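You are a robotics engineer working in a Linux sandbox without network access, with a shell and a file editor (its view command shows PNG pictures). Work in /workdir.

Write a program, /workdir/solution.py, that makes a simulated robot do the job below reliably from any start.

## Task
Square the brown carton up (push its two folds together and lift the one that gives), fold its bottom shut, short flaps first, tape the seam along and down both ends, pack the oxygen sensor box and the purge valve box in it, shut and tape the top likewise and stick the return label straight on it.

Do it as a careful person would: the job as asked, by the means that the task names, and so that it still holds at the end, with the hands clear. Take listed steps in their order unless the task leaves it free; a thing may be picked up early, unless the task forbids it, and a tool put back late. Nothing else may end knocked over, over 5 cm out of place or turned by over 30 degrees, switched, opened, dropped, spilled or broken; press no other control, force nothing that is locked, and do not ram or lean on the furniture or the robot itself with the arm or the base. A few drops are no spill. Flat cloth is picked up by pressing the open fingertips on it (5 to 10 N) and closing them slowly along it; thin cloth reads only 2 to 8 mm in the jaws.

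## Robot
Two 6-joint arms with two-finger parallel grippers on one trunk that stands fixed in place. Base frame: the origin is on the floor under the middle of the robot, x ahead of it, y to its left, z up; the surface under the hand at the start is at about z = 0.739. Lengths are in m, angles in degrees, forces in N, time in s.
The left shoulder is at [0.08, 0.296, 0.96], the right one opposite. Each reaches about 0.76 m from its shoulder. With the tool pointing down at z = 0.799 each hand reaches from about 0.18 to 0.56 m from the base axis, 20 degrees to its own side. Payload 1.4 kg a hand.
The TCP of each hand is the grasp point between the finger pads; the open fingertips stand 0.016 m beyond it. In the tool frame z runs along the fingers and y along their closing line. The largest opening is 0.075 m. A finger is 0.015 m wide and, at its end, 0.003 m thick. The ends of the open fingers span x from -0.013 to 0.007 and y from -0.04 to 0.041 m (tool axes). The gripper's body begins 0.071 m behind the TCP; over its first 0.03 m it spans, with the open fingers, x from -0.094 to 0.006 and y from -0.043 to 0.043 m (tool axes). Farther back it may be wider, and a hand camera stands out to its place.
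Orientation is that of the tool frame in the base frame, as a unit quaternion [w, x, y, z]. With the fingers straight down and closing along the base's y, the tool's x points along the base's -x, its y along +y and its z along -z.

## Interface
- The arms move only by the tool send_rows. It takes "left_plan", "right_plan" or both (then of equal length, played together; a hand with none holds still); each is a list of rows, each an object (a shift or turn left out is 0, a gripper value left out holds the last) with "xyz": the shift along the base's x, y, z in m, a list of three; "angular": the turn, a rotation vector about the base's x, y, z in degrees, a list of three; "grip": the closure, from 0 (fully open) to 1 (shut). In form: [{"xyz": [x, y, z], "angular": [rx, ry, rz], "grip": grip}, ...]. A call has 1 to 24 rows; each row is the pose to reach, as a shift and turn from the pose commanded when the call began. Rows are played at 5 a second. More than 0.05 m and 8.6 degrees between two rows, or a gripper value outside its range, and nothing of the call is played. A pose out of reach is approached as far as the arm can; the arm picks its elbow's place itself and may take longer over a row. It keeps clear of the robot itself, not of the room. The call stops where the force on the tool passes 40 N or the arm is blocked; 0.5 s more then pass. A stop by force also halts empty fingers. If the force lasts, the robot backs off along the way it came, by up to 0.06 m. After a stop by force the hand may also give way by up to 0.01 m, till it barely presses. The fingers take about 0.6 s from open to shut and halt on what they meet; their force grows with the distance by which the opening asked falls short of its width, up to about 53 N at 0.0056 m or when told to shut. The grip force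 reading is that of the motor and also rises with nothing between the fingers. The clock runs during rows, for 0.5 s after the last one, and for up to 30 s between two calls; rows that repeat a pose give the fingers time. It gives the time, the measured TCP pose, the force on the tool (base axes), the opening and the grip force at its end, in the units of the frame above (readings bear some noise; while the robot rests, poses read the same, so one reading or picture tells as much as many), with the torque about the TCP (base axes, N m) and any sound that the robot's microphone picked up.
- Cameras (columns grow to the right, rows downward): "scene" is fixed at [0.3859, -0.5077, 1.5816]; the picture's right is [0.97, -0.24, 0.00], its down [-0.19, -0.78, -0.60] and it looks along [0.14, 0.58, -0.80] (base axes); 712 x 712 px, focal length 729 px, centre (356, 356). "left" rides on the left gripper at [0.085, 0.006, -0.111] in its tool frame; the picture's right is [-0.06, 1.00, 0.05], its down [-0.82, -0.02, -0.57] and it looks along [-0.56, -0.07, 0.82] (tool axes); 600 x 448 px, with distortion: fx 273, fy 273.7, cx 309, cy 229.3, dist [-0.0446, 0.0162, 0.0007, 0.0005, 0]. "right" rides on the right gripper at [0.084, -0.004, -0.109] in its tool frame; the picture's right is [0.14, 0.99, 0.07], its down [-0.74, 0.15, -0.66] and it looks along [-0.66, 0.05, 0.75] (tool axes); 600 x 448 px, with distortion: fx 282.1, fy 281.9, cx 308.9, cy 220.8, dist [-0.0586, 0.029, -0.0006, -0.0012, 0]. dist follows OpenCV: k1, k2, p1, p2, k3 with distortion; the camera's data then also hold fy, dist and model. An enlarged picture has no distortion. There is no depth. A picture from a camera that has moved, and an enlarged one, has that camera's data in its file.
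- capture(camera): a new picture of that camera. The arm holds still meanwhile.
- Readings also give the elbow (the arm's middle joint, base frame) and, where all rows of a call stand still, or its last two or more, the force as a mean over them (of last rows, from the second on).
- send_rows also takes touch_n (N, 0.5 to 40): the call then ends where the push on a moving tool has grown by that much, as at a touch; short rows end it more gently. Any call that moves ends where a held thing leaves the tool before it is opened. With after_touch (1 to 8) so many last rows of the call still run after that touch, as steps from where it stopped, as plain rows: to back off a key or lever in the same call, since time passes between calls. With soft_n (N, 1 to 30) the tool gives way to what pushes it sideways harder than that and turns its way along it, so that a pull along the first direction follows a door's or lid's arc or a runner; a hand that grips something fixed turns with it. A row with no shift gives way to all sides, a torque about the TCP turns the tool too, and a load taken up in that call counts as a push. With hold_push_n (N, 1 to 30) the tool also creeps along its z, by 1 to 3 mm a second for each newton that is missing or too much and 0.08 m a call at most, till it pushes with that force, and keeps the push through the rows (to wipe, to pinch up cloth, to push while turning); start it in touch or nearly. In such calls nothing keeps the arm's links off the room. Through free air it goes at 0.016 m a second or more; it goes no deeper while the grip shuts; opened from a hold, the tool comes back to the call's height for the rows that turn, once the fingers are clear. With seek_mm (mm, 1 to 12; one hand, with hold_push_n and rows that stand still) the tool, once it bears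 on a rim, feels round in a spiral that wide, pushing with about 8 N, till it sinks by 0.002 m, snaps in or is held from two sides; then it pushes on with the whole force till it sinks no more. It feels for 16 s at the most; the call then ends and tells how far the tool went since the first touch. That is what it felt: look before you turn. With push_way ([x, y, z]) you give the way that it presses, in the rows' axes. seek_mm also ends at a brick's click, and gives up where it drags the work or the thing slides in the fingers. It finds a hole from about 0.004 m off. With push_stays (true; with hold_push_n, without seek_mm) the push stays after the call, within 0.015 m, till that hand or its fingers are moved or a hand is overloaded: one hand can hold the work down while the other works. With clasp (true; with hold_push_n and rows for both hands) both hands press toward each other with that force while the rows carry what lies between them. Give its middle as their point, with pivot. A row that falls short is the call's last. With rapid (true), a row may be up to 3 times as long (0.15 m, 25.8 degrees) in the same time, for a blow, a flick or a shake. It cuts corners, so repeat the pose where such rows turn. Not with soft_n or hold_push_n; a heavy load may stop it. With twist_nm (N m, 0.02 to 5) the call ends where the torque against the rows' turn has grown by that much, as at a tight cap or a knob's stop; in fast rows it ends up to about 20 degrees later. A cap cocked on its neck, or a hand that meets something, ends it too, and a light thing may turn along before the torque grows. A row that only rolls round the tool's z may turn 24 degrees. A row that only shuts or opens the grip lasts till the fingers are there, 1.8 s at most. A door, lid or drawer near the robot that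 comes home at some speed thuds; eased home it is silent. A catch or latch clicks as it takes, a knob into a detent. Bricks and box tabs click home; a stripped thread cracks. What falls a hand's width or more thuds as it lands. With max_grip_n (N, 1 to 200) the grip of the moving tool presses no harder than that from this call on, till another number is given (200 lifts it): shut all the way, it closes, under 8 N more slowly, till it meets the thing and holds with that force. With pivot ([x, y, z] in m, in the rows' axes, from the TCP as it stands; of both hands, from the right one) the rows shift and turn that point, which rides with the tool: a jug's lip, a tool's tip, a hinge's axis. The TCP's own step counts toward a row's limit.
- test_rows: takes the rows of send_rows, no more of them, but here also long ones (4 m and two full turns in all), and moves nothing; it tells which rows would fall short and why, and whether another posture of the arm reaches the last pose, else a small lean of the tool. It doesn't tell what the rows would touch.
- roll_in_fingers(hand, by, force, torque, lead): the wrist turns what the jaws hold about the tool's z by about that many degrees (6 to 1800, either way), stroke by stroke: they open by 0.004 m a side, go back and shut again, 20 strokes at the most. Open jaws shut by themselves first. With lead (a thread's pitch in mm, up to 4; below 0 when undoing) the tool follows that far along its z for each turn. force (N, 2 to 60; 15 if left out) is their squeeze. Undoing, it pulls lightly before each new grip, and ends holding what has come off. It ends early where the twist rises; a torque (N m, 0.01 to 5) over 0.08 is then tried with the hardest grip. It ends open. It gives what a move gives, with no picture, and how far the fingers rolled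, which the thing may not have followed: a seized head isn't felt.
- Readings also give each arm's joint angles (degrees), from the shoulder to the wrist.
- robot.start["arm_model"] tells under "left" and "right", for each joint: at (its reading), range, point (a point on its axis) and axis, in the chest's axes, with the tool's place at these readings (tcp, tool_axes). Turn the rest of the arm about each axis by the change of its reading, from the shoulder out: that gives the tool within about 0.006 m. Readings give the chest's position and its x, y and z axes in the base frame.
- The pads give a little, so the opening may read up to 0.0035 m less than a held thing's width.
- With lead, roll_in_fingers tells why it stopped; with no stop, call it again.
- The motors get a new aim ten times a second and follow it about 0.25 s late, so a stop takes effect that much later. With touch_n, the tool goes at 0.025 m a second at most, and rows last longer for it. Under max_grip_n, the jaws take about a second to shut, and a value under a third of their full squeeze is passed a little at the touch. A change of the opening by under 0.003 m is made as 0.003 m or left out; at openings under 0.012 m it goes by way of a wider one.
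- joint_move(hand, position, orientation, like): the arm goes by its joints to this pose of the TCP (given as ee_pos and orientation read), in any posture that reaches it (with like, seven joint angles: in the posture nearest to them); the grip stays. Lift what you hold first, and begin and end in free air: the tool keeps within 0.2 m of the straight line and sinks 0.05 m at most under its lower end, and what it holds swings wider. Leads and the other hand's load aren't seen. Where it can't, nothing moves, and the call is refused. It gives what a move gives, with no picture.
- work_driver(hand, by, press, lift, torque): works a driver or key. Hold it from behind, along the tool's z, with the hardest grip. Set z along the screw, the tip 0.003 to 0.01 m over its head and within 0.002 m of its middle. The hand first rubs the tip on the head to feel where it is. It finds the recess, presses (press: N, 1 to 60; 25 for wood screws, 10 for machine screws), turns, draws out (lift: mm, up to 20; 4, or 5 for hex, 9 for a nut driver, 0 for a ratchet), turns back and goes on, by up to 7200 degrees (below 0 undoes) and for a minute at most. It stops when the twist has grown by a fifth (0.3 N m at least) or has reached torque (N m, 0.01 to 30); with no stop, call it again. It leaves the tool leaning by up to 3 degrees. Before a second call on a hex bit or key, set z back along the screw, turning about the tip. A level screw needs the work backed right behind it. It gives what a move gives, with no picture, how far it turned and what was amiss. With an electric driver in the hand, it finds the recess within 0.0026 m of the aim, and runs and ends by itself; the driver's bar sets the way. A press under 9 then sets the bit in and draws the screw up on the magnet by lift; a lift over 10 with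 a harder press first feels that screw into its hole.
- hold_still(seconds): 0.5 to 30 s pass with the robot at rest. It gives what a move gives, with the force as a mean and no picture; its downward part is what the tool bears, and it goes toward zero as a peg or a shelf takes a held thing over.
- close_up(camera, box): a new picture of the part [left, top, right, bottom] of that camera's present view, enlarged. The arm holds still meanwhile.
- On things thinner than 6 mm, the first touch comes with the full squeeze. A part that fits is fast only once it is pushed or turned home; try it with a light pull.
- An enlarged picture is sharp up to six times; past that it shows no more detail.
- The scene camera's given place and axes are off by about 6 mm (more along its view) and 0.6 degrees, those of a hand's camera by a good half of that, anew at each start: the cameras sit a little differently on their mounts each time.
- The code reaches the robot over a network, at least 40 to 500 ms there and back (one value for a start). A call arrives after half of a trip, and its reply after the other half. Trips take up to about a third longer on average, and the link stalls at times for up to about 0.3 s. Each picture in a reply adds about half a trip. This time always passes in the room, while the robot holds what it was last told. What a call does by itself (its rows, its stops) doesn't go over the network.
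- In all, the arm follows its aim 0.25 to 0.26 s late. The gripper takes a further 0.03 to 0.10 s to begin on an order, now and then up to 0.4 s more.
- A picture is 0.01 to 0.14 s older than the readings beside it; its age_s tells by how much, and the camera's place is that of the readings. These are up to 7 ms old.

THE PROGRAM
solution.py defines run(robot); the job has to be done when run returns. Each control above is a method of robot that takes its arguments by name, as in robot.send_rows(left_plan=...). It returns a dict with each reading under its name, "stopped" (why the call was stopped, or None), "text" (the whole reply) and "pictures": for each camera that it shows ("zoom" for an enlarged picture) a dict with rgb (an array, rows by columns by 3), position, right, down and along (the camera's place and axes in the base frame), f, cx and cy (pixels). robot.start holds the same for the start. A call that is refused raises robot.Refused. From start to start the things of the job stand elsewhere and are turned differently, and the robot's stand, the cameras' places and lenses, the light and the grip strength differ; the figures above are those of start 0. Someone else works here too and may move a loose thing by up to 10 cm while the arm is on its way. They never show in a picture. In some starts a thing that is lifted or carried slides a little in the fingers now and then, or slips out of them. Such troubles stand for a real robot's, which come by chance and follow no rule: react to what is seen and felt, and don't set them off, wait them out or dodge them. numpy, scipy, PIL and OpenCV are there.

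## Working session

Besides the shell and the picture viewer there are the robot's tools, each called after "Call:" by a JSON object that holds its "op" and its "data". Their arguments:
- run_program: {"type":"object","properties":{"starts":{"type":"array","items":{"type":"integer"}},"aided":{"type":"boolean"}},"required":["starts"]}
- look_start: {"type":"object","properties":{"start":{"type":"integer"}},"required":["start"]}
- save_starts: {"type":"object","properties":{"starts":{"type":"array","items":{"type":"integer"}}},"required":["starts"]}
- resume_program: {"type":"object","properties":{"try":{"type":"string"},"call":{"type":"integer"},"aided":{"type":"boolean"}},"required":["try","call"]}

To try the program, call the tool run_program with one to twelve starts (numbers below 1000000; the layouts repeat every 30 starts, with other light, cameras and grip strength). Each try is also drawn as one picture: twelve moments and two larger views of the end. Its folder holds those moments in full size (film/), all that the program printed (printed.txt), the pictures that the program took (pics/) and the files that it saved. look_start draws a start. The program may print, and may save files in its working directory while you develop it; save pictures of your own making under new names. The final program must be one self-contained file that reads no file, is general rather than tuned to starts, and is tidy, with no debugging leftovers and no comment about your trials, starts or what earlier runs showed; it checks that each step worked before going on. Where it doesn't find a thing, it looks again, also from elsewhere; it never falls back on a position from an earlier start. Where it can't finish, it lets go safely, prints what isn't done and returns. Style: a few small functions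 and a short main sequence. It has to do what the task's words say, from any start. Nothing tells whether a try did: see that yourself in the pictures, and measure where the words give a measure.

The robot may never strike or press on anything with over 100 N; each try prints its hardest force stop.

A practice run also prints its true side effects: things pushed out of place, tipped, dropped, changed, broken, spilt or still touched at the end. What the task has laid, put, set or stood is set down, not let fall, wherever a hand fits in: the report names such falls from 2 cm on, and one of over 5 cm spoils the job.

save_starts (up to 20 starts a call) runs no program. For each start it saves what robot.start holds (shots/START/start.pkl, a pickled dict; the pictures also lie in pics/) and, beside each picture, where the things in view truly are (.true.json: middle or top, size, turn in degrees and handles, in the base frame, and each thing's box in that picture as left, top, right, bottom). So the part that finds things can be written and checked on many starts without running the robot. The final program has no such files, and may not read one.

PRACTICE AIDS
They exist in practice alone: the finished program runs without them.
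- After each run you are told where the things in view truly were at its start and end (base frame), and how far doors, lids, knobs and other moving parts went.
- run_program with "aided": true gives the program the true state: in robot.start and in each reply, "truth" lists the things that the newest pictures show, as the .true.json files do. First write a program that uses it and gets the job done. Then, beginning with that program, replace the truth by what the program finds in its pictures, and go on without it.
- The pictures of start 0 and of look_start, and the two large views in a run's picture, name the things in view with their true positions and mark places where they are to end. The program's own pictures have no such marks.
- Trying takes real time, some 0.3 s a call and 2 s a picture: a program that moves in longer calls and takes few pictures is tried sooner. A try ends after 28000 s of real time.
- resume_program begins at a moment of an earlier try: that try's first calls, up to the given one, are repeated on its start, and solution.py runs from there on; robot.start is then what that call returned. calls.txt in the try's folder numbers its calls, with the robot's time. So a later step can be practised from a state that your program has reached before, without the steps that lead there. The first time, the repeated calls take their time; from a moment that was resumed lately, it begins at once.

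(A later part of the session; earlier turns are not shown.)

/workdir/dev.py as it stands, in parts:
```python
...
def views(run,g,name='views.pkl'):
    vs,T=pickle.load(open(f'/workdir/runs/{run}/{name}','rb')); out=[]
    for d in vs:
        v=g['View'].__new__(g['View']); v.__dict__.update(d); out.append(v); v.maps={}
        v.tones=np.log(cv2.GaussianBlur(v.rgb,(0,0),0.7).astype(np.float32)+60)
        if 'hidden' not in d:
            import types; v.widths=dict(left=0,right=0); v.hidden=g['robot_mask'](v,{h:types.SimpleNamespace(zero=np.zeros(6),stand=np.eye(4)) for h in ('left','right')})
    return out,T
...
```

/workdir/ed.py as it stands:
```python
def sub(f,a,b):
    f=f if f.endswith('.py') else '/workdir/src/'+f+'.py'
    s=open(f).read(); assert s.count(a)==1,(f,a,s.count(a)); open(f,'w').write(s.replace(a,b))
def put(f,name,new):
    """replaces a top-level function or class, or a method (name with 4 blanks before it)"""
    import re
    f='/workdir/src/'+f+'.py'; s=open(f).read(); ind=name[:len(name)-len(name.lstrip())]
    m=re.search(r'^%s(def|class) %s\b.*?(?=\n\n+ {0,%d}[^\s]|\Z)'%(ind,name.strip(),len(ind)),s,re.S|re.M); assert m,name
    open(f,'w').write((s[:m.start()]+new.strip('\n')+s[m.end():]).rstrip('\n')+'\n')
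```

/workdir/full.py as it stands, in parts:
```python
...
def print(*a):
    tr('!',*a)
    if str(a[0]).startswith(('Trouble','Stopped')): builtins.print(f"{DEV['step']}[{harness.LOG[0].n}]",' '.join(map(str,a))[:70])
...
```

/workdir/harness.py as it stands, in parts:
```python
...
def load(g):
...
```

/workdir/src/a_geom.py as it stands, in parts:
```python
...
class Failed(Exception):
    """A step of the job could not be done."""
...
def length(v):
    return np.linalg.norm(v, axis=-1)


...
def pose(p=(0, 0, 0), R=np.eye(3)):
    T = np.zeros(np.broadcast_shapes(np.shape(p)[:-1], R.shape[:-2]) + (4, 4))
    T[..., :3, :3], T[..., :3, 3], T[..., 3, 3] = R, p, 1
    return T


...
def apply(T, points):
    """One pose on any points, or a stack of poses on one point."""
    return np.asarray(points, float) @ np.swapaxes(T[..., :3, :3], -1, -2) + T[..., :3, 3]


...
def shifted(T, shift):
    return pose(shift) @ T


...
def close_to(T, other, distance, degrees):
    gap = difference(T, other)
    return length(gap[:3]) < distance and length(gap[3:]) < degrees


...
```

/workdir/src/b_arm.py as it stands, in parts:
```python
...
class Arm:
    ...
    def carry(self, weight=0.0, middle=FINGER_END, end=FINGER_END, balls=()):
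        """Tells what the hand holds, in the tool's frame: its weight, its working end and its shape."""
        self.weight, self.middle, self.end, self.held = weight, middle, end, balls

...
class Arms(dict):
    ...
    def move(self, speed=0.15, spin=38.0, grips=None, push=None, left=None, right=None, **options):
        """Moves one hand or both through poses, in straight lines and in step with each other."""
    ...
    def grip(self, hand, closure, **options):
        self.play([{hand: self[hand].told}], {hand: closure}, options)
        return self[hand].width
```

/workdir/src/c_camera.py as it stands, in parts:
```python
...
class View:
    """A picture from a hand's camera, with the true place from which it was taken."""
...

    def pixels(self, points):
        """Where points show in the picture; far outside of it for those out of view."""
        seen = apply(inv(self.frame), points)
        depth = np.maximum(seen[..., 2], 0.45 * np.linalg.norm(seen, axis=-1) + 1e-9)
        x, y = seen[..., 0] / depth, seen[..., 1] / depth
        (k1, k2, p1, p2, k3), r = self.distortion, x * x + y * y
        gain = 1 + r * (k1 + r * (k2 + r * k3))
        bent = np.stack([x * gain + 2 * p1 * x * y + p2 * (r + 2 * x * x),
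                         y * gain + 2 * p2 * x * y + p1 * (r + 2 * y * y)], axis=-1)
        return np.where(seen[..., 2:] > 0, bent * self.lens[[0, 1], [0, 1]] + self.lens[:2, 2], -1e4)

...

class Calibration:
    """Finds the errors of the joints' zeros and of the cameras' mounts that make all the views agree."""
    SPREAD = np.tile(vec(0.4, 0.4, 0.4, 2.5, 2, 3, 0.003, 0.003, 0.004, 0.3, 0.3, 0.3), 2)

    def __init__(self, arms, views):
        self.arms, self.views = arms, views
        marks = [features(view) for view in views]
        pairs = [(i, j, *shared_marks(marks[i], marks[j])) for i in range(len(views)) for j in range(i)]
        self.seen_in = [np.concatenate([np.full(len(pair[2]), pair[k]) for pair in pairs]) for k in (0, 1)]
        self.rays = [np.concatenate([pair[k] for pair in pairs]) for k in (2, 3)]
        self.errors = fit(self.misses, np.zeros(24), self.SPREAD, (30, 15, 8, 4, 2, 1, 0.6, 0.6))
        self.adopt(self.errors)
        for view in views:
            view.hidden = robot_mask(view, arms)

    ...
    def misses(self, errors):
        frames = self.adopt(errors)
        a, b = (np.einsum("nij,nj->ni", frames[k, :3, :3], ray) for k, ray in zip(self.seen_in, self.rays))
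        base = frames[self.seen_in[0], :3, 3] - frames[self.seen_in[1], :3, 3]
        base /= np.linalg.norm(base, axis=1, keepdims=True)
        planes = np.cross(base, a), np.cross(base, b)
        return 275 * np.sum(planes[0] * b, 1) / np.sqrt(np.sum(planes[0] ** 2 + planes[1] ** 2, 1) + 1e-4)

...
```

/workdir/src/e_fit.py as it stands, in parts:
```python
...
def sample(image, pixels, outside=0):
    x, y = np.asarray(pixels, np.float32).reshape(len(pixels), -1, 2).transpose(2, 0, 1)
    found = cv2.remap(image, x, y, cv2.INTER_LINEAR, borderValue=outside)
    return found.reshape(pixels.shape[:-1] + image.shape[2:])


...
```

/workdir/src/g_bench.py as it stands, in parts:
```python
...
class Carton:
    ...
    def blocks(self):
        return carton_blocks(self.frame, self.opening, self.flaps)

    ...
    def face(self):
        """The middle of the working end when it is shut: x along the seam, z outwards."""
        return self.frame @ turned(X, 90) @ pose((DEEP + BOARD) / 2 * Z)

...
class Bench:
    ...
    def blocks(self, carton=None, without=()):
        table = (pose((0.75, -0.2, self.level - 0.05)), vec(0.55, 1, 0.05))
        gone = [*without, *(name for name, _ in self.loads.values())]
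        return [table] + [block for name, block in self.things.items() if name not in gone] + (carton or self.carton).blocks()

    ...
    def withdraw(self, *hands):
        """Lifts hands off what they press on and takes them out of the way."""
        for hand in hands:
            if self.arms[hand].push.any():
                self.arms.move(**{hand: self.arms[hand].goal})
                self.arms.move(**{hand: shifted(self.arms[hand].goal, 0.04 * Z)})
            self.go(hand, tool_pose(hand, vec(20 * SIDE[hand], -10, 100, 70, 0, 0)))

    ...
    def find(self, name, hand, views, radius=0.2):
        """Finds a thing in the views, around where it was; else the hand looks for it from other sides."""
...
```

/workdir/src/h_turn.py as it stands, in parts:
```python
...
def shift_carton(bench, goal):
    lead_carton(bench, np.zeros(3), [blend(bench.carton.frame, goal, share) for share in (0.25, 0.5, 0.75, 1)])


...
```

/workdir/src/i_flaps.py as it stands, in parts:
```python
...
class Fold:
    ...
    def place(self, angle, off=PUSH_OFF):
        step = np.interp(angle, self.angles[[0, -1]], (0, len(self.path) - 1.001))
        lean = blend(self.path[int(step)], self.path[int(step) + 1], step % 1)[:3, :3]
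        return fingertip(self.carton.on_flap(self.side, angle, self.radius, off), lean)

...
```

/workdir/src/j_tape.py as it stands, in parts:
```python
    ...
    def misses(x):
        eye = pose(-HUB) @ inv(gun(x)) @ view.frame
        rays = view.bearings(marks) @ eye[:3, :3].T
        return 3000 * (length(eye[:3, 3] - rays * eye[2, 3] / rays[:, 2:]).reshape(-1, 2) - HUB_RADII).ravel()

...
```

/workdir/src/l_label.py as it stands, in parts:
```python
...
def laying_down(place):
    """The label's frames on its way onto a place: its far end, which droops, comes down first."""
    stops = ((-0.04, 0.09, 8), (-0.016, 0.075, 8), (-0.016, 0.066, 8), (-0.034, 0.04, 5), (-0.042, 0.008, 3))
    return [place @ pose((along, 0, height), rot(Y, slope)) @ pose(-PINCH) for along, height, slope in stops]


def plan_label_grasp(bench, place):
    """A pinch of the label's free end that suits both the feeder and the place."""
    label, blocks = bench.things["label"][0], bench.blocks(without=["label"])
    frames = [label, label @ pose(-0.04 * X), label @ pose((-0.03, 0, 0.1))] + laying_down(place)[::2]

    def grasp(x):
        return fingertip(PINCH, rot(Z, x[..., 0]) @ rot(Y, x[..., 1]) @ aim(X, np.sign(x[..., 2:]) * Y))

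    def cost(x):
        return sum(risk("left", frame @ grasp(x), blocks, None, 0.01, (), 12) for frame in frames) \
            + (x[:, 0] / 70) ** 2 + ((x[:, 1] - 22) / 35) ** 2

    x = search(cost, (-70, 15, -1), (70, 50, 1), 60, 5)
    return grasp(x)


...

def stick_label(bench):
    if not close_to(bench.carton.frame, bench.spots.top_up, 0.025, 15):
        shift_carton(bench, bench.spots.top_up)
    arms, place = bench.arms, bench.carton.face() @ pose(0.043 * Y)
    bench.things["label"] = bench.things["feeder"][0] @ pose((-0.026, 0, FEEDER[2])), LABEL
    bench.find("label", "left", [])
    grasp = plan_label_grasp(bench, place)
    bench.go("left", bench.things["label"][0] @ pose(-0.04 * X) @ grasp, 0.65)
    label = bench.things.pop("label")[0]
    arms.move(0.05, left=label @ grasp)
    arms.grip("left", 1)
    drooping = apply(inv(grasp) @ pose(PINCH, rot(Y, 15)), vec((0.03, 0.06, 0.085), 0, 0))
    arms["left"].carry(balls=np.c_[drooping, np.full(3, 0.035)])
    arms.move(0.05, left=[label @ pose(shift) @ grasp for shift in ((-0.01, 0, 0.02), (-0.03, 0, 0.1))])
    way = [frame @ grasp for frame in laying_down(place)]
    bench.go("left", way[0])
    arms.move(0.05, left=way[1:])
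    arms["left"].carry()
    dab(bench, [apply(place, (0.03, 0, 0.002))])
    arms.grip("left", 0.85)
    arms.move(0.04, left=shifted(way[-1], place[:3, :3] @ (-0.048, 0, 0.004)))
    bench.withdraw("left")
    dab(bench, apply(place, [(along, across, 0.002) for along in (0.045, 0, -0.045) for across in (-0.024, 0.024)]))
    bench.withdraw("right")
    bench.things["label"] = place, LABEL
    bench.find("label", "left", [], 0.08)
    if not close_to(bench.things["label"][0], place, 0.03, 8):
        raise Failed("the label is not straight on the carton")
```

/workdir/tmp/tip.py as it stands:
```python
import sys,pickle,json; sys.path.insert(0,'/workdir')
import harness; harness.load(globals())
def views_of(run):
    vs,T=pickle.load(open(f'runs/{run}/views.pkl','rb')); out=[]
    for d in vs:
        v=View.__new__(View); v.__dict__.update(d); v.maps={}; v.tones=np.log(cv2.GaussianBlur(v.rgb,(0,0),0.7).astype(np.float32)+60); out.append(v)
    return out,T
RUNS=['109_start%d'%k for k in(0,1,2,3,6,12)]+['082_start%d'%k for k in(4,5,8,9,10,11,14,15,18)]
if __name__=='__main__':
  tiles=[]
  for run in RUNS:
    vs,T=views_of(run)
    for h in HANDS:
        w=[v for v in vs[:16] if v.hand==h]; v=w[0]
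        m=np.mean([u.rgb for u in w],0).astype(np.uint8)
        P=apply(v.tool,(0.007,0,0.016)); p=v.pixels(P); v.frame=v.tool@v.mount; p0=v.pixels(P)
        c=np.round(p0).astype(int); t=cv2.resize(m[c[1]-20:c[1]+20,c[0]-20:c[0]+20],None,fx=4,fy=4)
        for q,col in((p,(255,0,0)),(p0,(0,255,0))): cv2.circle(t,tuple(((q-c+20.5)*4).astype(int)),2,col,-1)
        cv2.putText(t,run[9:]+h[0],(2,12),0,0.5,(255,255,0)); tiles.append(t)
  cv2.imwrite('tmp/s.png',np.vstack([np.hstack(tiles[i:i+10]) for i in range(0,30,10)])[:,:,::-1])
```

View /workdir/tmp/s.png

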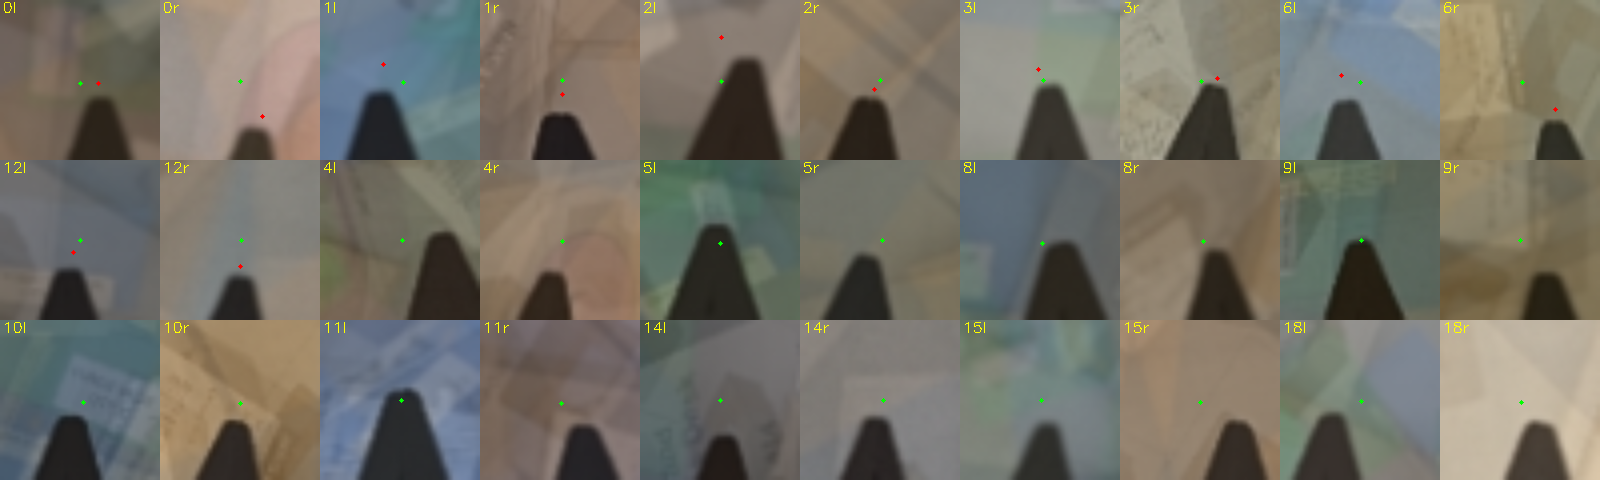

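```bash
cd /workdir && python3 - <<'E'
from ed import *
sub('c_camera','class Calibration:','''def finger_mark(views):
    """Where the shut fingers end in the views of one hand: the top of what is dark in all of them."""
    left, top = views[0].finger().astype(int) - 25
    patch = np.mean([view.rgb[top:top + 55, left:left + 50] for view in views], axis=(0, 3))
    rows, columns = np.nonzero(patch < (patch.min() + np.median(patch)) / 2)
    return views[0], vec(left + columns[rows < rows[0] + 3].mean(), top + rows[0] - 0.5)


class Calibration:''')
sub('c_camera','''        self.errors = fit(''','''        self.fingers = [finger_mark([view for view in views if view.hand == hand]) for hand in HANDS]
        self.errors = fit(''')
sub('c_camera','''        return 275 * np.sum(planes[0] * b, 1) / np.sqrt(np.sum(planes[0] ** 2 + planes[1] ** 2, 1) + 1e-4)''',
'''        apart = 275 * np.sum(planes[0] * b, 1) / np.sqrt(np.sum(planes[0] ** 2 + planes[1] ** 2, 1) + 1e-4)
        return np.r_[apart, np.repeat([view.finger() - mark for view, mark in self.fingers], 10)]''')
sub('c_camera','''    def pixels(self, points):''','''    def finger(self):
        return self.pixels(apply(self.tool, FINGER_END + 0.0045 * X))

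    def pixels(self, points):''')
E
cat > tmp/tip2.py <<'E'
exec(open('/workdir/tmp/tip.py').read().split("if __name__")[0])
class A0: pass
for run in RUNS:
    vs,T=views_of(run); vs=vs[:16]; arms={h:A0() for h in HANDS}
    for a in arms.values(): a.stand=np.eye(4); a.zero=np.zeros(6); a.eye=np.eye(4)
    for v in vs: v.place(arms[v.hand])
    C=Calibration(arms,vs); m=C.misses(C.errors); e1=C.errors
    e0=fit(lambda e:C.misses(e)[:-40],np.zeros(24),C.SPREAD,(30,15,8,4,2,1,.6,.6)); m0=C.misses(e0)
    print(run,len(m),'before',m0[-40::10].round(1),np.median(abs(m0[:-40])).round(3),'after',m[-40::10].round(1),np.median(abs(m[:-40])).round(3),'eye2',[np.sum((e/C.SPREAD).reshape(2,12)[:,6:]**2).round(1) for e in(e0,e1)],flush=True)
E
python3 tmp/tip2.py 2>&1 | sed 's/np.float64//g'
```

```text
109_start0 1889 before [1.8 0.2 1.9 0. ] 0.158 after [ 0.1  0.1  0.1 -0. ] 0.155 eye2 [(4.8), (5.5)]
109_start1 940 before [ 1.5 -1.9  0.7  1. ] 0.132 after [ 0.  -0.1  0.   0.1] 0.141 eye2 [(3.0), (3.9)]
109_start2 1961 before [-5.6 -0.7  0.5  2.6] 0.131 after [-0.   0.1  0.1  0. ] 0.121 eye2 [(17.7), (8.2)]
109_start3 1242 before [-3.5  0.4 -0.5  3.5] 0.148 after [-0.2 -0.1 -0.   0.2] 0.153 eye2 [(4.2), (6.3)]
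109_start6 1023 before [-0.4 -1.4 -0.9  0.2] 0.17 after [-0.  -0.1 -0.   0. ] 0.173 eye2 [(5.9), (6.8)]
109_start12 1980 before [ 1.5  0.4 -1.3  2.3] 0.163 after [ 0.1  0.1 -0.1  0.1] 0.168 eye2 [(4.5), (5.7)]
082_start4 1511 before [ 1.5 -1.1  0.7  0.7] 0.163 after [ 0.  -0.2  0.1  0.1] 0.171 eye2 [(9.3), (9.5)]
082_start5 2736 before [ 1.8 -1.   1.1  0.7] 0.131 after [ 0.1 -0.1  0.1  0.1] 0.133 eye2 [(13.6), (15.7)]
082_start8 1462 before [ 0.8 -3.9 -3.9  1.5] 0.15 after [-0.1 -0.7 -0.2  0.2] 0.175 eye2 [(9.7), (12.5)]
082_start9 1566 before [ 0.8 -0.7 -1.6 -0.9] 0.14 after [ 0.   0.  -0.1 -0. ] 0.141 eye2 [(6.0), (6.8)]
082_start10 1143 before [ 4.3  0.9 -0.2  1.7] 0.141 after [ 0.2  0.  -0.   0.1] 0.168 eye2 [(4.0), (8.4)]
082_start11 1427 before [-0.4  0.2 -0.3  2.2] 0.134 after [-0.  -0.   0.   0.1] 0.135 eye2 [(4.9), (5.4)]
082_start14 2195 before [ 2.5 -1.3 -1.2  0.7] 0.205 after [ 0.1 -0.1 -0.1  0.1] 0.209 eye2 [(1.9), (4.8)]
082_start15 1613 before [-0.4  1.6  2.1  1.3] 0.161 after [0.  0.2 0.1 0.1] 0.169 eye2 [(9.2), (10.4)]
082_start18 1900 before [ 3.8 -1.7 -1.5  2.7] 0.14 after [ 0.1 -0.1 -0.   0.1] 0.145 eye2 [(6.7), (9.8)]
```

```bash
cd /workdir && python3 - <<'E'
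from ed import *
put('l_label','stick_label','''
def peel_label(bench, place):
    """Pinches the end of the label that juts out of the feeder and lifts it off; gives the grasp."""
    arms, fed = bench.arms, bench.things["feeder"][0] @ pose((-0.026, 0, FEEDER[2]))
    bench.things["label"] = fed, LABEL
    bench.find("label", "left", [], 0.12)
    label = bench.things.pop("label")[0]
    label[2, 3] = fed[2, 3]
    grasp = plan_label_grasp(bench, label, place)
    bench.go("left", label @ pose(-0.04 * X) @ grasp, 0.48)
    arms.move(0.05, left=label @ grasp)
    if length(arms["left"].lag()) > 0.007:
        raise Failed("the fingers did not get round the label")
    arms.grip("left", 1)
    drooping = apply(inv(grasp) @ pose(PINCH, rot(Y, 15)), vec((0.03, 0.06, 0.085), 0, 0))
    arms["left"].carry(balls=np.c_[drooping, np.full(3, 0.035)])
    arms.move(0.05, left=[label @ pose(shift) @ grasp for shift in ((-0.01, 0, 0.02), (-0.03, 0, 0.1))])
    return grasp


def stick_label(bench):
    if not close_to(bench.carton.frame, bench.spots.top_up, 0.025, 15):
        shift_carton(bench, bench.spots.top_up)
    arms, place = bench.arms, bench.carton.face() @ pose(0.043 * Y)
    grasp = peel_label(bench, place)
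    way = [frame @ grasp for frame in laying_down(place)]
    bench.go("left", way[0])
    arms.move(0.05, left=way[1:])
    arms["left"].carry()
    dab(bench, [apply(place, (0.03, 0, 0.002))])
    arms.grip("left", 0.85)
    arms.move(0.04, left=shifted(way[-1], place[:3, :3] @ (-0.048, 0, 0.004)))
    bench.withdraw("left")
    dab(bench, apply(place, [(along, across, 0.002) for along in (0.045, 0, -0.045) for across in (-0.024, 0.024)]))
    bench.withdraw("right")
    bench.things["label"] = place, LABEL
    bench.find("label", "left", [], 0.08)
    if not close_to(bench.things["label"][0], place, 0.03, 8):
        raise Failed("the label is not straight on the carton")
''')
sub('l_label','def plan_label_grasp(bench, place):','def plan_label_grasp(bench, label, place):')
sub('l_label','''    label, blocks = bench.things["label"][0], bench.blocks(without=["label"])
''','''    blocks, widths = bench.blocks(), (0.04, 0.04, 0, 0, 0, 0.01)
''')
sub('l_label','None, 0.01, (), 12) for frame in frames)','None, width, (), 12) for frame, width in zip(frames, widths))')
E
cat src/j_tape.py
```

```text
# -------------------------------------------------------------------- taping

ROLLER, ROLLER_RADIUS = vec(0.1425, -0.051, 0), 0.012
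GUN_BALLS = np.array([(0.04 + 0.026 * cosd(a), 0.009 + 0.026 * sind(a), 0, 0.032) for a in range(0, 360, 60)]
                     + [(x, -0.0175, 0, 0.02) for x in (-0.135, -0.1, -0.065)]
                     + [(0.105, -0.03, 0, 0.028), (0.1425, -0.051, 0.014, 0.013), (0.1425, -0.051, -0.014, 0.013)])
HUB, HUB_RADII = vec(0.0377, 0.0074, 0.0215), vec(0.0366, 0.0534)


def gun_grasp(camera_way):
    """The hand's pose on the gun's handle, with its camera toward the roller (1) or away from it (-1)."""
    return fingertip(vec(-0.04 + 0.008 * camera_way, -0.0175, -0.016), aim(vec(0.35 - 0.25 * camera_way, 0, -1), camera_way * X))


def gun_risk(bench, frame, camera_way):
    blocks, T = bench.blocks(without=["gun"]), frame @ gun_grasp(camera_way)
    return sum(risk("right", shifted(T, up * Z), blocks, None, 0.05) for up in (0, 0.07))


def true_grasp(view, grasp):
    """How the hand holds the gun, going by the dark ring round its hub and by the rim of its tape roll."""
    spokes = HUB + (rot(Z, np.arange(0, 360, 5)) @ X)[:, None] * np.arange(0.01, 0.085, 0.00025)[:, None]
    x, rows = np.zeros(4), np.arange(len(spokes))

    def gun(x):
        return view.tool @ pose(x[:3], rot(Y, x[3])) @ inv(grasp)

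    def misses(x):
        eye = pose(-HUB) @ inv(gun(x)) @ view.frame
        rays = view.bearings(marks) @ eye[:3, :3].T
        return 3000 * (length(eye[:3, 3] - rays * eye[2, 3] / rays[:, 2:]).reshape(-1, 2) - HUB_RADII).ravel()

    for _ in range(4):
        pixels = view.pixels(apply(gun(x), spokes))
        tones = sample(view.tones, pixels, np.nan)
        darkness = np.nan_to_num(np.minimum(tones[:, :-16], tones[:, 16:]) - tones[:, 8:-8])[..., 0]
        ring, change = darkness.argmax(1), np.nan_to_num(length(tones[:, 11:-5] - tones[:, 5:-11]))
        rim = (change * (abs(np.arange(change.shape[1]) - ring[:, None] - 65) < 20)).argmax(1)
        marks = np.stack([pixels[rows, ring + 8], pixels[rows, rim + 8]], 1)[darkness.max(1) > 0.4 * darkness.max()]
        x = fit(misses, np.zeros(4), (0.01, 0.003, 0.01, 10), (10, 3, 1), x)
    if np.sum(abs(misses(x)) < 2) < 25:
        raise Failed("the tape gun has turned in the hand")
    return inv(gun(x)) @ view.tool


def hold_gun(bench, grasp):
    bench.loads["right"] = "gun", grasp
    bench.arms["right"].carry(4.4, apply(inv(grasp), 0.02 * X), apply(inv(grasp), ROLLER),
                              np.c_[apply(inv(grasp), GUN_BALLS[:, :3]), GUN_BALLS[:, 3]])


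def take_gun(bench, camera_way):
    grasp = bench.reach_for("gun", "right", lambda: gun_grasp(camera_way()), 0.07, 0.2)
    bench.homes.setdefault("gun", bench.things["gun"][0])
    bench.take("gun", "right", grasp, 0.022, 200)
    hold_gun(bench, grasp)
    bench.arms.move(0.1, right=shifted(bench.arms["right"].goal, 0.04 * Z))


def put_gun(bench, place):
    grasp = bench.loads["right"][1]
    bench.go("right", shifted(place @ grasp, 0.05 * Z))
    if grasp[0, 0] > 0:
        with suppress(Failed):
            grasp = true_grasp(View(bench.arms, "right"), grasp)
    bench.arms.move(0.06, right=[shifted(place @ grasp, 0.03 * Z), place @ grasp])
    bench.release("right", place, 0.052)
    bench.arms.move(right=shifted(place @ grasp, 0.07 * Z))


def move_gun(bench, place):
    take_gun(bench, lambda: min((-1, 1), key=lambda way: gun_risk(bench, np.array([bench.things["gun"][0], place]), way).sum()))
    put_gun(bench, place)


def park_gun(bench):
    """Sees to it that the gun lies out of the carton's way, and so that the hand can take it for taping."""
    frame = bench.things["gun"][0]
    if gun_risk(bench, frame, 1) + crowding(bench, "gun", frame, 0.02) > 0.7:
        move_gun(bench, free_place(bench, "gun", 0.035, (0.25, -0.78, 0), (0.55, -0.42, 100),
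                                   lambda T: gun_risk(bench, T, 1) + gun_risk(bench, T, -1)))


def return_gun(bench):
    if not close_to(bench.things["gun"][0], bench.homes["gun"], 0.015, 8):
        move_gun(bench, bench.homes["gun"])
    bench.find("gun", "right", [])
    if not close_to(bench.things["gun"][0], bench.homes["gun"], 0.025, 12):
        raise Failed("the tape gun is not back in its place")


def hold_beside_seam(bench, strokes):
    """Presses the carton down with the left hand, out of the way of the right one at these poses."""
    arms, face = bench.arms, bench.carton.face()
    blocks, (middles, radii) = bench.blocks(), bench.balls("right", *strokes)
    passing = middles, radii + 0.03 * (middles[:, 2] > face[2, 3] + 0.12)

    def hold(x):
        return fingertip(apply(face, vec(x[..., 0], x[..., 1], 0.002)), leaning(*x[..., 2:].T))

    x = search(lambda x: risk("left", hold(x), blocks, passing) + 0.3 * hold(x)[:, 2, 2],
               (-0.085, 0.05, -40, -70, -120), (0, 0.065, 50, 0, 60))
    arms.move(left=arms["left"].goal)
    arms.move(grips=dict(left=1), left=arms["left"].goal @ pose(-0.03 * Z))
    bench.go("left", shifted(hold(x), 0.02 * Z))
    arms.move(0.05, left=hold(x))
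    arms.press(left=-22 * Z)


def tape_seam(bench):
    """Rolls the tape up the right end, along the seam and down the left end, and cuts it there."""
    arms, face, end, stray = bench.arms, bench.carton.face(), LONG / 2 + BOARD + ROLLER_RADIUS, np.zeros(3)

    def gun(along, up, raised):
        return face @ pose((along, 0, up) - stray, rot(X, 90) @ rot(Z, -raised)) @ pose(-ROLLER) @ bench.loads["right"][1]

    def roll(push_along, push_up, *places):
        arms.move(0.05, push=dict(right=face[:3, :3] @ (push_along, 0, push_up)),
                  right=[gun(*place) for place in places] or [arms["right"].goal] * 2)
        stray[1] = 0.6 * stray[1] + 0.6 * (apply(inv(face), arms["right"].tip())[1] + 0.003)
        return "rip" in arms.reply.get("heard", "")

    bench.go("right", gun(end + 0.025, -0.05, 100))
    hold_gun(bench, true_grasp(View(arms, "right"), bench.loads["right"][1]))
    roll(0, 0, (end + 0.015, -0.05, 100))
    roll(0, 0, (end, -0.05, 100))
    begun = roll(-7, 0) or roll(-9, 0)
    if not (roll(-7.5, 0.6, (end, -0.008, 100)) or begun):
        raise Failed("the tape does not take")
    roll(-1, 0.3)
    roll(-0.3, 0, (end - 0.002, 0.004, 95), (end - 0.012, 0.014, 90), (end - 0.024, 0.014, 85))
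    roll(0, -8)
    roll(-0.5, -8, (0.06, ROLLER_RADIUS, 80))
    seam = (0, ROLLER_RADIUS, 80), (-0.06, ROLLER_RADIUS, 78), (0.024 - end, ROLLER_RADIUS, 75)
    corner = (0.01 - end, ROLLER_RADIUS, 55), (-0.002 - end, 0.002, 40), (-end, -0.012, 35)
    tail, cut = (-end, -0.05, 35), (-end, -0.047, 58)
    hold_beside_seam(bench, [gun(*place) for place in (*seam, *corner, tail, cut)])
    for place in seam:
        roll(-0.5, -8, place)
    roll(0, -0.5)
    roll(0, 0, *corner)
    roll(7, 0)
    roll(7, -0.5, tail)
    roll(3.5, 0, cut)
    roll(0, 0, (-end - 0.025, -0.047, 50))
    bench.withdraw("left")
    roll(0, 0, (-end - 0.03, 0.04, 50))


def seam_is_taped(bench):
    """Looks from both ends, and then from above, for a strip that is redder than the card on either side of it."""
    face, downs = bench.carton.face(), (-0.015, -0.025, -0.035)
    spots = np.array([(x, 0, 0) for x in np.linspace(-0.11, 0.11, 12)] + [(s * (LONG / 2 + BOARD), 0, z) for s in (-1, 1) for z in downs])
    points = apply(face, spots[:, None] + vec(0, (-0.008, 0, 0.008, -0.05, -0.04, 0.04, 0.05), 0))
    taped = np.zeros(len(spots), bool)
    for steep in (0.7, 2.5):
        for hand in HANDS:
            view = bench.look(hand, apply(face, (-0.12 * SIDE[hand], 0, -0.03)), face[:3, :3] @ (-SIDE[hand], 0, steep), 0.25)
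            pixels = view.pixels(points)
            redness = np.log(sample(cv2.GaussianBlur(view.rgb, (0, 0), 1.5), pixels) + 6.0) @ (1, -1, 0)
            shown = ~sample(view.hidden, pixels[:, 1], 1).astype(bool) & (SIDE[hand] * spots[:, 0] < LONG / 2)
            taped |= shown & (np.median(redness[:, :3], 1) - np.median(redness[:, 3:], 1) > 0.06)
        if taped.all():
            return True
    return False


def shut_and_tape(bench):
    park_gun(bench)
    fold_long_flaps(bench)
    take_gun(bench, lambda: 1)
    tape_seam(bench)
    put_gun(bench, bench.things["gun"][0])
    bench.see_carton()
    if not (bench.carton.is_shut() and seam_is_taped(bench)):
        raise Failed("the seam is not taped from end to end")
    bench.carton = bench.carton.folded(range(4), 90)
```

```bash
cd /workdir && cat src/i_flaps.py
```

```text
# --------------------------------------------------------- folding the flaps

PUSH_OFF, CREASE_TORQUES = 0.005, (0.45, 0.3, 0.45, 0.3)


def plan_crease(bench, hand, square, side, most):
    """A pinch of a flap from above, in the frame of its crease, with which it can be tilted in that far."""
    stages = ((bench.carton, 0, 0.05, 0.04), (bench.carton, 0, 0, 0.04), (square, most, 0, 0), (square, most / 2, 0.05, 0.04))

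    def grasp(x):
        return fingertip(vec(x[..., 2], -0.06, 0), aim(x[..., :1] * X + Y, np.sign(x[..., 1:2]) * X))

    def cost(x):
        return x[:, 0] ** 2 + (x[:, 2] / 0.08) ** 2 + sum(
            risk(hand, carton.hinge(side, angle) @ shifted(grasp(x), -off * Y),
                 bench.blocks(carton.folded([side], angle)), None, width, (), 24) for carton, angle, off, width in stages)

    return grasp(search(cost, (-1.2, -1, -0.05), (1.2, 1, 0.05), 60, 4))


def crease(bench, hand, side, most):
    """Pinches a flap, draws the carton to its place by it and tilts it so far that it keeps half of that angle.
    Tells whether the flap was free to follow."""
    arms, carton, rest = bench.arms, bench.carton, bench.carton.flaps[side]
    square = Carton(bench.spots.top_up if carton.reversed().is_shut() else bench.spots.bottom_up, 90, carton.flaps)
    grasp = plan_crease(bench, hand, square, side, most)
    bench.withdraw(OTHER[hand])
    bench.go(hand, carton.hinge(side, rest) @ pose(-0.05 * Y) @ grasp, 0.5)
    arms.move(0.1, **{hand: carton.hinge(side, rest) @ grasp})
    if arms.grip(hand, 1) < 0.001:
        raise Failed("the hand missed the flap")
    arms.move(0.06, 20, **{hand: square.hinge(side, rest) @ grasp})
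    arms.move(0.06, 30, push={hand: -5 * Z}, **{hand: list(square.hinge(side, np.linspace(rest, most, 7)) @ grasp)})
    free = length(arms[hand].lag()) < 0.015
    if free:
        arms.robot.hold_still(seconds=4)
        rest = most / 2
    arms.move(0.06, 30, **{hand: list(square.hinge(side, np.linspace(most, rest, 4)[1:]) @ grasp)})
    arms.grip(hand, 0.5)
    arms.move(**{hand: square.hinge(side, rest) @ pose(-0.05 * Y) @ grasp})
    bench.carton = square.folded([side], rest)
    bench.see_carton()
    return free


class Fold:
    """One hand's way over the outside of a flap, in its own half and clear of the other hand's fold."""

    def __init__(self, bench, hand, side, radius, last, beside=None, ending=None):
        self.hand, self.side, self.radius, self.torque = hand, side, radius, CREASE_TORQUES[side]
        self.carton = Carton(bench.carton.frame, 90, bench.carton.flaps)
        self.angle = self.rest = bench.carton.flaps[side]
        self.angles = np.linspace(18, last, round(last / 18))
        outward = -self.carton.hinge(side, 0)[:3, 2]

        def wish(T, k):
            middles, radii = arm_balls(hand, solve_joints(hand, T)[0], 0.0)
            own_half = np.min(((middles - self.carton.frame[:3, 3]) @ outward - radii)[..., :HAND_BALLS], -1)
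            return np.maximum(0, 0.6 - own_half / 0.015) ** 2 + (ending(T) if ending and self.angles[k] == last else 0)

        scenes = [(bench.blocks(self.carton.folded((side, side - 2), angle)),
                   beside and bench.balls(beside.hand, beside.place(angle))) for angle in self.angles]
        self.path = plan_stroke(hand, [self.carton.on_flap(side, a, radius, PUSH_OFF) for a in self.angles], scenes, wish)

    def place(self, angle, off=PUSH_OFF):
        step = np.interp(angle, self.angles[[0, -1]], (0, len(self.path) - 1.001))
        lean = blend(self.path[int(step)], self.path[int(step) + 1], step % 1)[:3, :3]
        return fingertip(self.carton.on_flap(self.side, angle, self.radius, off), lean)

    def push(self):
        share = np.clip((self.angle - self.rest) / 14, 0, 1)
        return share * self.torque / self.radius * self.carton.hinge(self.side, self.angle)[:3, 2]

    def keeps_up(self, arms):
        """Learns how stiff the crease is from how far the fingertip lags."""
        lag, usual = arms[self.hand].lag(), CREASE_TORQUES[self.side]
        self.torque = max(0.4 * usual, self.torque + 11 * lag @ self.carton.hinge(self.side, self.angle)[:3, 2])
        if self.torque > 3.2 * usual or length(lag) > 0.04:
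            raise Failed("a flap did not fold")
        return abs(lag @ self.carton.hinge(self.side, self.angle)[:3, 2]) < 0.006


def bend(bench, folds, last):
    """Leads both fingertips round their creases together, so that their pushes balance."""
    arms, first = bench.arms, min(fold.rest for fold in folds)
    for fold in folds:
        bench.go(fold.hand, fold.place(fold.rest, 0.035), 1)
    arms.move(0.06, **{fold.hand: fold.place(fold.rest, 0.008) for fold in folds})
    for angle in np.linspace(min(first + 5, last), last, int((last - first) / 9) + 1):
        for fold in folds:
            fold.angle = max(fold.angle, angle)
        for _ in range(4):
            arms.move(0.06, push={fold.hand: fold.push() for fold in folds},
                      **{fold.hand: fold.place(fold.angle) for fold in folds})
            if all([fold.keeps_up(arms) for fold in folds]):
                break


def fold_short_flaps(bench):
    """Bends them just so far past level that they spring back to level."""
    for side in (LEFT, RIGHT):
        if bench.carton.flaps[side] < 18 and not crease(bench, "right", side, 58):
            for long_side in (BACK, FRONT):
                crease(bench, "left", long_side, -24)
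            raise Failed("a long flap was in the way of a short one")
    for last in (158, 167, 175):
        left = Fold(bench, "left", LEFT, 0.06, last)
        right = Fold(bench, "right", RIGHT, 0.06, last, left)
        bend(bench, (left, right), last)
        bench.arms.robot.hold_still(seconds=5)
        for angles in ((140, 120, 100), (75, 50)):
            bench.arms.move(0.08, **{fold.hand: [fold.place(angle) for angle in angles] for fold in (left, right)})
        bench.carton = left.carton.folded((LEFT, RIGHT), 92)
        bench.see_carton()
        if min(bench.carton.flaps[[LEFT, RIGHT]]) > 86:
            return
    raise Failed("the short flaps do not stay down")


def fold_long_flaps(bench):
    """Folds them and leaves the left hand on them, a finger on either side of the seam."""
    for side in (BACK, FRONT):
        if bench.carton.flaps[side] < 12:
            crease(bench, "left", side, 41)
    arms, face = bench.arms, bench.carton.face()

    def hold(across, tilt):
        return face @ fingertip(vec(0, across, PUSH_OFF), rot(X, -tilt) @ aim(X - Z, -X))

    holding = arm_balls("left", solve_joints("left", hold(0, 0))[0], 0.03)
    left = Fold(bench, "left", BACK, 0.066, 90, None, lambda T: np.sum((T - hold(0.02, 20))[:, :3, :3] ** 2, (1, 2)))
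    right = Fold(bench, "right", FRONT, 0.054, 90, left, lambda T: risk("right", T, [], holding))
    bend(bench, (left, right), 90)
    bench.carton = bench.carton.folded(range(4), 90)
    arms.move(0.03, push=dict(left=left.push(), right=1.3 * right.push()), left=hold(0.016, 8), right=right.place(90))
    arms.move(0.08, push=dict(left=left.push()), grips=dict(left=0.6), left=hold(0, 8))
    arms.move(0.02, 15, push=dict(left=1.7 * left.push()), left=hold(0, 0), right=right.place(90))
    arms.move(0.1, right=shifted(right.place(90) @ pose(-0.05 * Z), 0.02 * Z))
    arms.press(left=-22 * Z)
    if not read_flaps([bench.look("right", apply(face, 0.06 * X), face[:3, :3] @ (1, -0.2, 0.8), 0.3)], bench.carton).is_shut():
        raise Failed("a long flap has sprung up")
```

```bash
cd /workdir && grep '^10\[' runs/109_start0/trace.txt | awk -F'[][]' '$2>=519 && $2<=560' | sed 's/off [-0-9 ,]* op [0-9]* fl [0-9 ]*|//; s/<shut_and_tape:[0-9]*//' | cut -c1-130; ls runs/109_start0/view_5[4-6]* runs/109_start0/view_6[45]*| tr '\n' ' '
```

```text
10[519] . roll:120<tape_seam:134  -6 1 -6 F 0 -1 22 ; -5 2 -3 F 0 0 4 gun off -1 -2 -7, 85 tilt 88 rip
10[520] . roll:120<tape_seam:135  -6 1 -6 F 1 0 22 ; 3 -4 -1 F 3 0 4 gun off -1 -2 -7, 79 tilt 88 rip
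10[520] cost hold_beside_seam [ -0.08   0.06  13.32 -59.99 -30.93] 0.98
10[521] . hold_beside_seam:105<tape_seam:139  -3 0 -2 F -2 2 -3 ; 3 -4 -1 F 3 0 4 gun off 0 -2 -7, 79 tilt 88 
10[522] . hold_beside_seam:106<tape_seam:139  0 -3 3 F 0 -2 -1 ; 3 -4 -1 F 2 -1 4 gun off 0 -2 -7, 79 tilt 88 
10[523] . go:132<hold_beside_seam:107  0 -2 0 F -4 2 2 ; 3 -4 -1 F 3 0 3 gun off 0 -1 -7, 79 tilt 88 
10[524] . hold_beside_seam:108<tape_seam:139  1 -1 3 F -1 0 3 ; 3 -3 -1 F 3 -1 3 gun off 0 -1 -7, 79 tilt 88 
10[525] . hold_beside_seam:109<tape_seam:139  -2 -1 -1 F -1 -1 22 ; 3 -3 -1 F 2 -1 4 gun off 0 -1 -7, 79 tilt 88 
10[526] . roll:120<tape_seam:141  -2 -1 -2 F -2 0 22 ; 4 -4 -1 F 3 -1 4 gun off 0 -1 -7, 79 tilt 88 rip
10[527] . roll:120<tape_seam:141  -2 -1 -2 F -1 0 23 ; 3 -1 0 F 0 -3 4 gun off 1 -2 -8, 78 tilt 89 rip
10[528] . roll:120<tape_seam:141  -2 -1 -2 F -2 1 23 ; 3 -4 0 F 0 -4 3 gun off 1 -1 -8, 74 tilt 88 rip, rip
10[529] . roll:120<tape_seam:142  -2 -1 -2 F -2 1 23 ; 1 -2 -1 F -1 -2 -4 gun off 1 -1 -7, 74 tilt 88 
10[530] . roll:120<tape_seam:143  -2 -1 -2 F -1 1 24 ; -2 2 -2 F 1 -2 -2 gun off 0 0 -8, 36 tilt 89 
10[531] . roll:120<tape_seam:144  -2 -1 -2 F -2 -1 22 ; 0 0 -2 F -3 6 -4 gun off -2 -1 -7, 35 tilt 89 rip
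10[532] . roll:120<tape_seam:145  -2 -1 -2 F 0 0 23 ; 0 -1 -2 F -4 5 -1 gun off -3 0 -6, 35 tilt 89 rip
10[533] . roll:120<tape_seam:146  -2 -1 -2 F -1 -1 24 ; -3 4 -3 F -2 6 -6 gun off -1 -1 -7, 58 tilt 88 snap, rip, snap, rip, snap,
10[534] . roll:120<tape_seam:147  -2 -1 -2 F -2 0 24 ; -1 0 -1 F 0 -2 -3 gun off 0 -1 -8, 50 tilt 88 
10[535] . withdraw:141<tape_seam:148  0 -2 2 F -3 0 3 ; -1 0 -1 F 1 -2 -3 gun off 0 -1 -8, 50 tilt 88 
10[536] . withdraw:142<tape_seam:148  -1 -1 1 F -1 0 -3 ; -1 0 -1 F 0 -4 -2 gun off 0 -1 -8, 50 tilt 88 
10[537] . go:132<withdraw:143  1 -1 0 F 0 0 -1 ; -1 0 -1 F 0 -2 -4 gun off 0 -1 -8, 50 tilt 88 
10[538] . roll:120<tape_seam:149  1 -1 0 F 0 0 -1 ; -1 0 -1 F 1 0 -6 gun off 0 -1 -9, 50 tilt 89 
10[539] . go:132<put_gun:64  1 -1 0 F 0 0 -1 ; -108 393 83 F -7 0 -6 gun off 0 -2 -5, -15 tilt 40 
10[540] . go:132<put_gun:64  1 -1 0 F 0 0 -2 ; -3 -2 -1 F -8 8 -4 gun off -4 -2 -3, -1 tilt 1 
10[542] . put_gun:68  1 -1 0 F 0 -1 -1 ; 0 1 1 F -2 1 -3 gun off -2 -1 -3, -0 tilt 1 
10[543] . release:219<put_gun:69  1 -1 0 F 1 -1 -2 ; 0 -2 -5 F 2 -3 0 
10[544] . release:220<put_gun:69  1 -1 0 F 0 -1 0 ; -3 1 -6 F 0 0 0 
10[545] . put_gun:70  1 -1 0 F 0 -1 -1 ; -2 1 -13 F 1 -2 -2 
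10[546] . go:132<turn_to:156  -1 0 0 F -1 2 0 ; -2 1 -13 F 1 -1 0 
10[547] . go:132<turn_to:156  -1 0 0 F -1 2 -2 ; -12 -144 -182 F 3 0 0 
10[548] . go:132<turn_to:156  -1 0 0 F -1 3 -2 ; 0 1 -1 F 1 2 1 
10[550] seen 0.94 off 0 1 0, 0 0 0 op 91 fl 90 94 91 97 / 91 fl 90 90 90 90
10[551] . go:132<turn_to:156  0 -1 -1 F 1 -2 1 ; 0 1 -1 F 2 0 -1 
10[553] . go:132<turn_to:156  0 -1 -1 F 1 -1 1 ; -2 -2 -2 F -4 0 0 
10[555] . go:132<turn_to:156  1 -1 1 F -3 4 -1 ; -2 -2 -2 F -3 0 -1 
10[557] . go:132<turn_to:156  1 -1 1 F -3 3 -1 ; -56 17 -12 F -3 2 0 
10[558] . go:132<turn_to:156  1 -1 1 F -3 3 -2 ; 0 -1 -3 F -2 2 1 
10[559] ! Trouble: the seam is not taped from end to end
10[560] . let_go:25  0 -2 0 F -3 3 -1 ; 0 -1 -3 F -2 1 1 
runs/109_start0/view_541.pkl runs/109_start0/view_549.pkl runs/109_start0/view_550.pkl runs/109_start0/view_552.pkl runs/109_start0/view_554.pkl runs/109_start0/view_556.pkl runs/109_start0/view_559.pkl runs/109_start0/view_645.pkl runs/109_start0/view_646.pkl runs/109_start0/view_648.pkl runs/109_start0/view_65.pkl runs/109_start0/view_651.pkl runs/109_start0/view_653.pkl runs/109_start0/view_656.pkl 
```

```bash
cd /workdir && cat > tmp/seam.py <<'E'
exec(open('/workdir/tmp/tip.py').read().split("def views_of")[0])
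def one(run,n):
    d,B,t=pickle.load(open(f'runs/{run}/view_{n}.pkl','rb')); v=View.__new__(View); v.__dict__.update(d)
    face=Carton(**B['carton']).face(); downs=(-0.015,-0.025,-0.035)
    spots = np.array([(x, 0, 0) for x in np.linspace(-0.11, 0.11, 12)] + [(s * (LONG / 2 + BOARD), 0, z) for s in (-1, 1) for z in downs])
    points = apply(face, spots[:, None] + vec(0, (-0.008, 0, 0.008, -0.05, -0.04, 0.04, 0.05), 0))
    pixels=v.pixels(points); red=np.log(sample(cv2.GaussianBlur(v.rgb,(0,0),1.5),pixels)+6.0)@(1,-1,0)
    shown = ~sample(v.hidden, pixels[:, 1], 1).astype(bool) & (SIDE[v.hand] * spots[:, 0] < LONG / 2)
    print(n,' '.join('%d'%x if s else '.' for x,s in zip(100*(np.median(red[:,:3],1)-np.median(red[:,3:],1)),shown)))
    im=v.rgb.copy()
    for p in pixels.reshape(-1,2): cv2.circle(im,tuple(p.astype(int)),1,(0,255,0),-1)
    return im
ims=[one(sys.argv[1],n) for n in sys.argv[2:]]
cv2.imwrite('tmp/s.png',np.vstack([np.hstack(ims[i:i+2]) for i in range(0,len(ims),2)])[:,:,::-1])
E
python3 tmp/seam.py 109_start0 552 554 556 559
```

```text
552 19 19 17 18 . . . . . . . . 18 18 17 . . .
554 . -9 -7 -8 -5 3 9 14 15 14 12 11 . . . 20 20 20
556 19 20 21 . . . . . . . . . 18 18 17 . . .
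559 . . 9 10 -1 2 10 16 19 21 21 22 . . . 18 19 18
```

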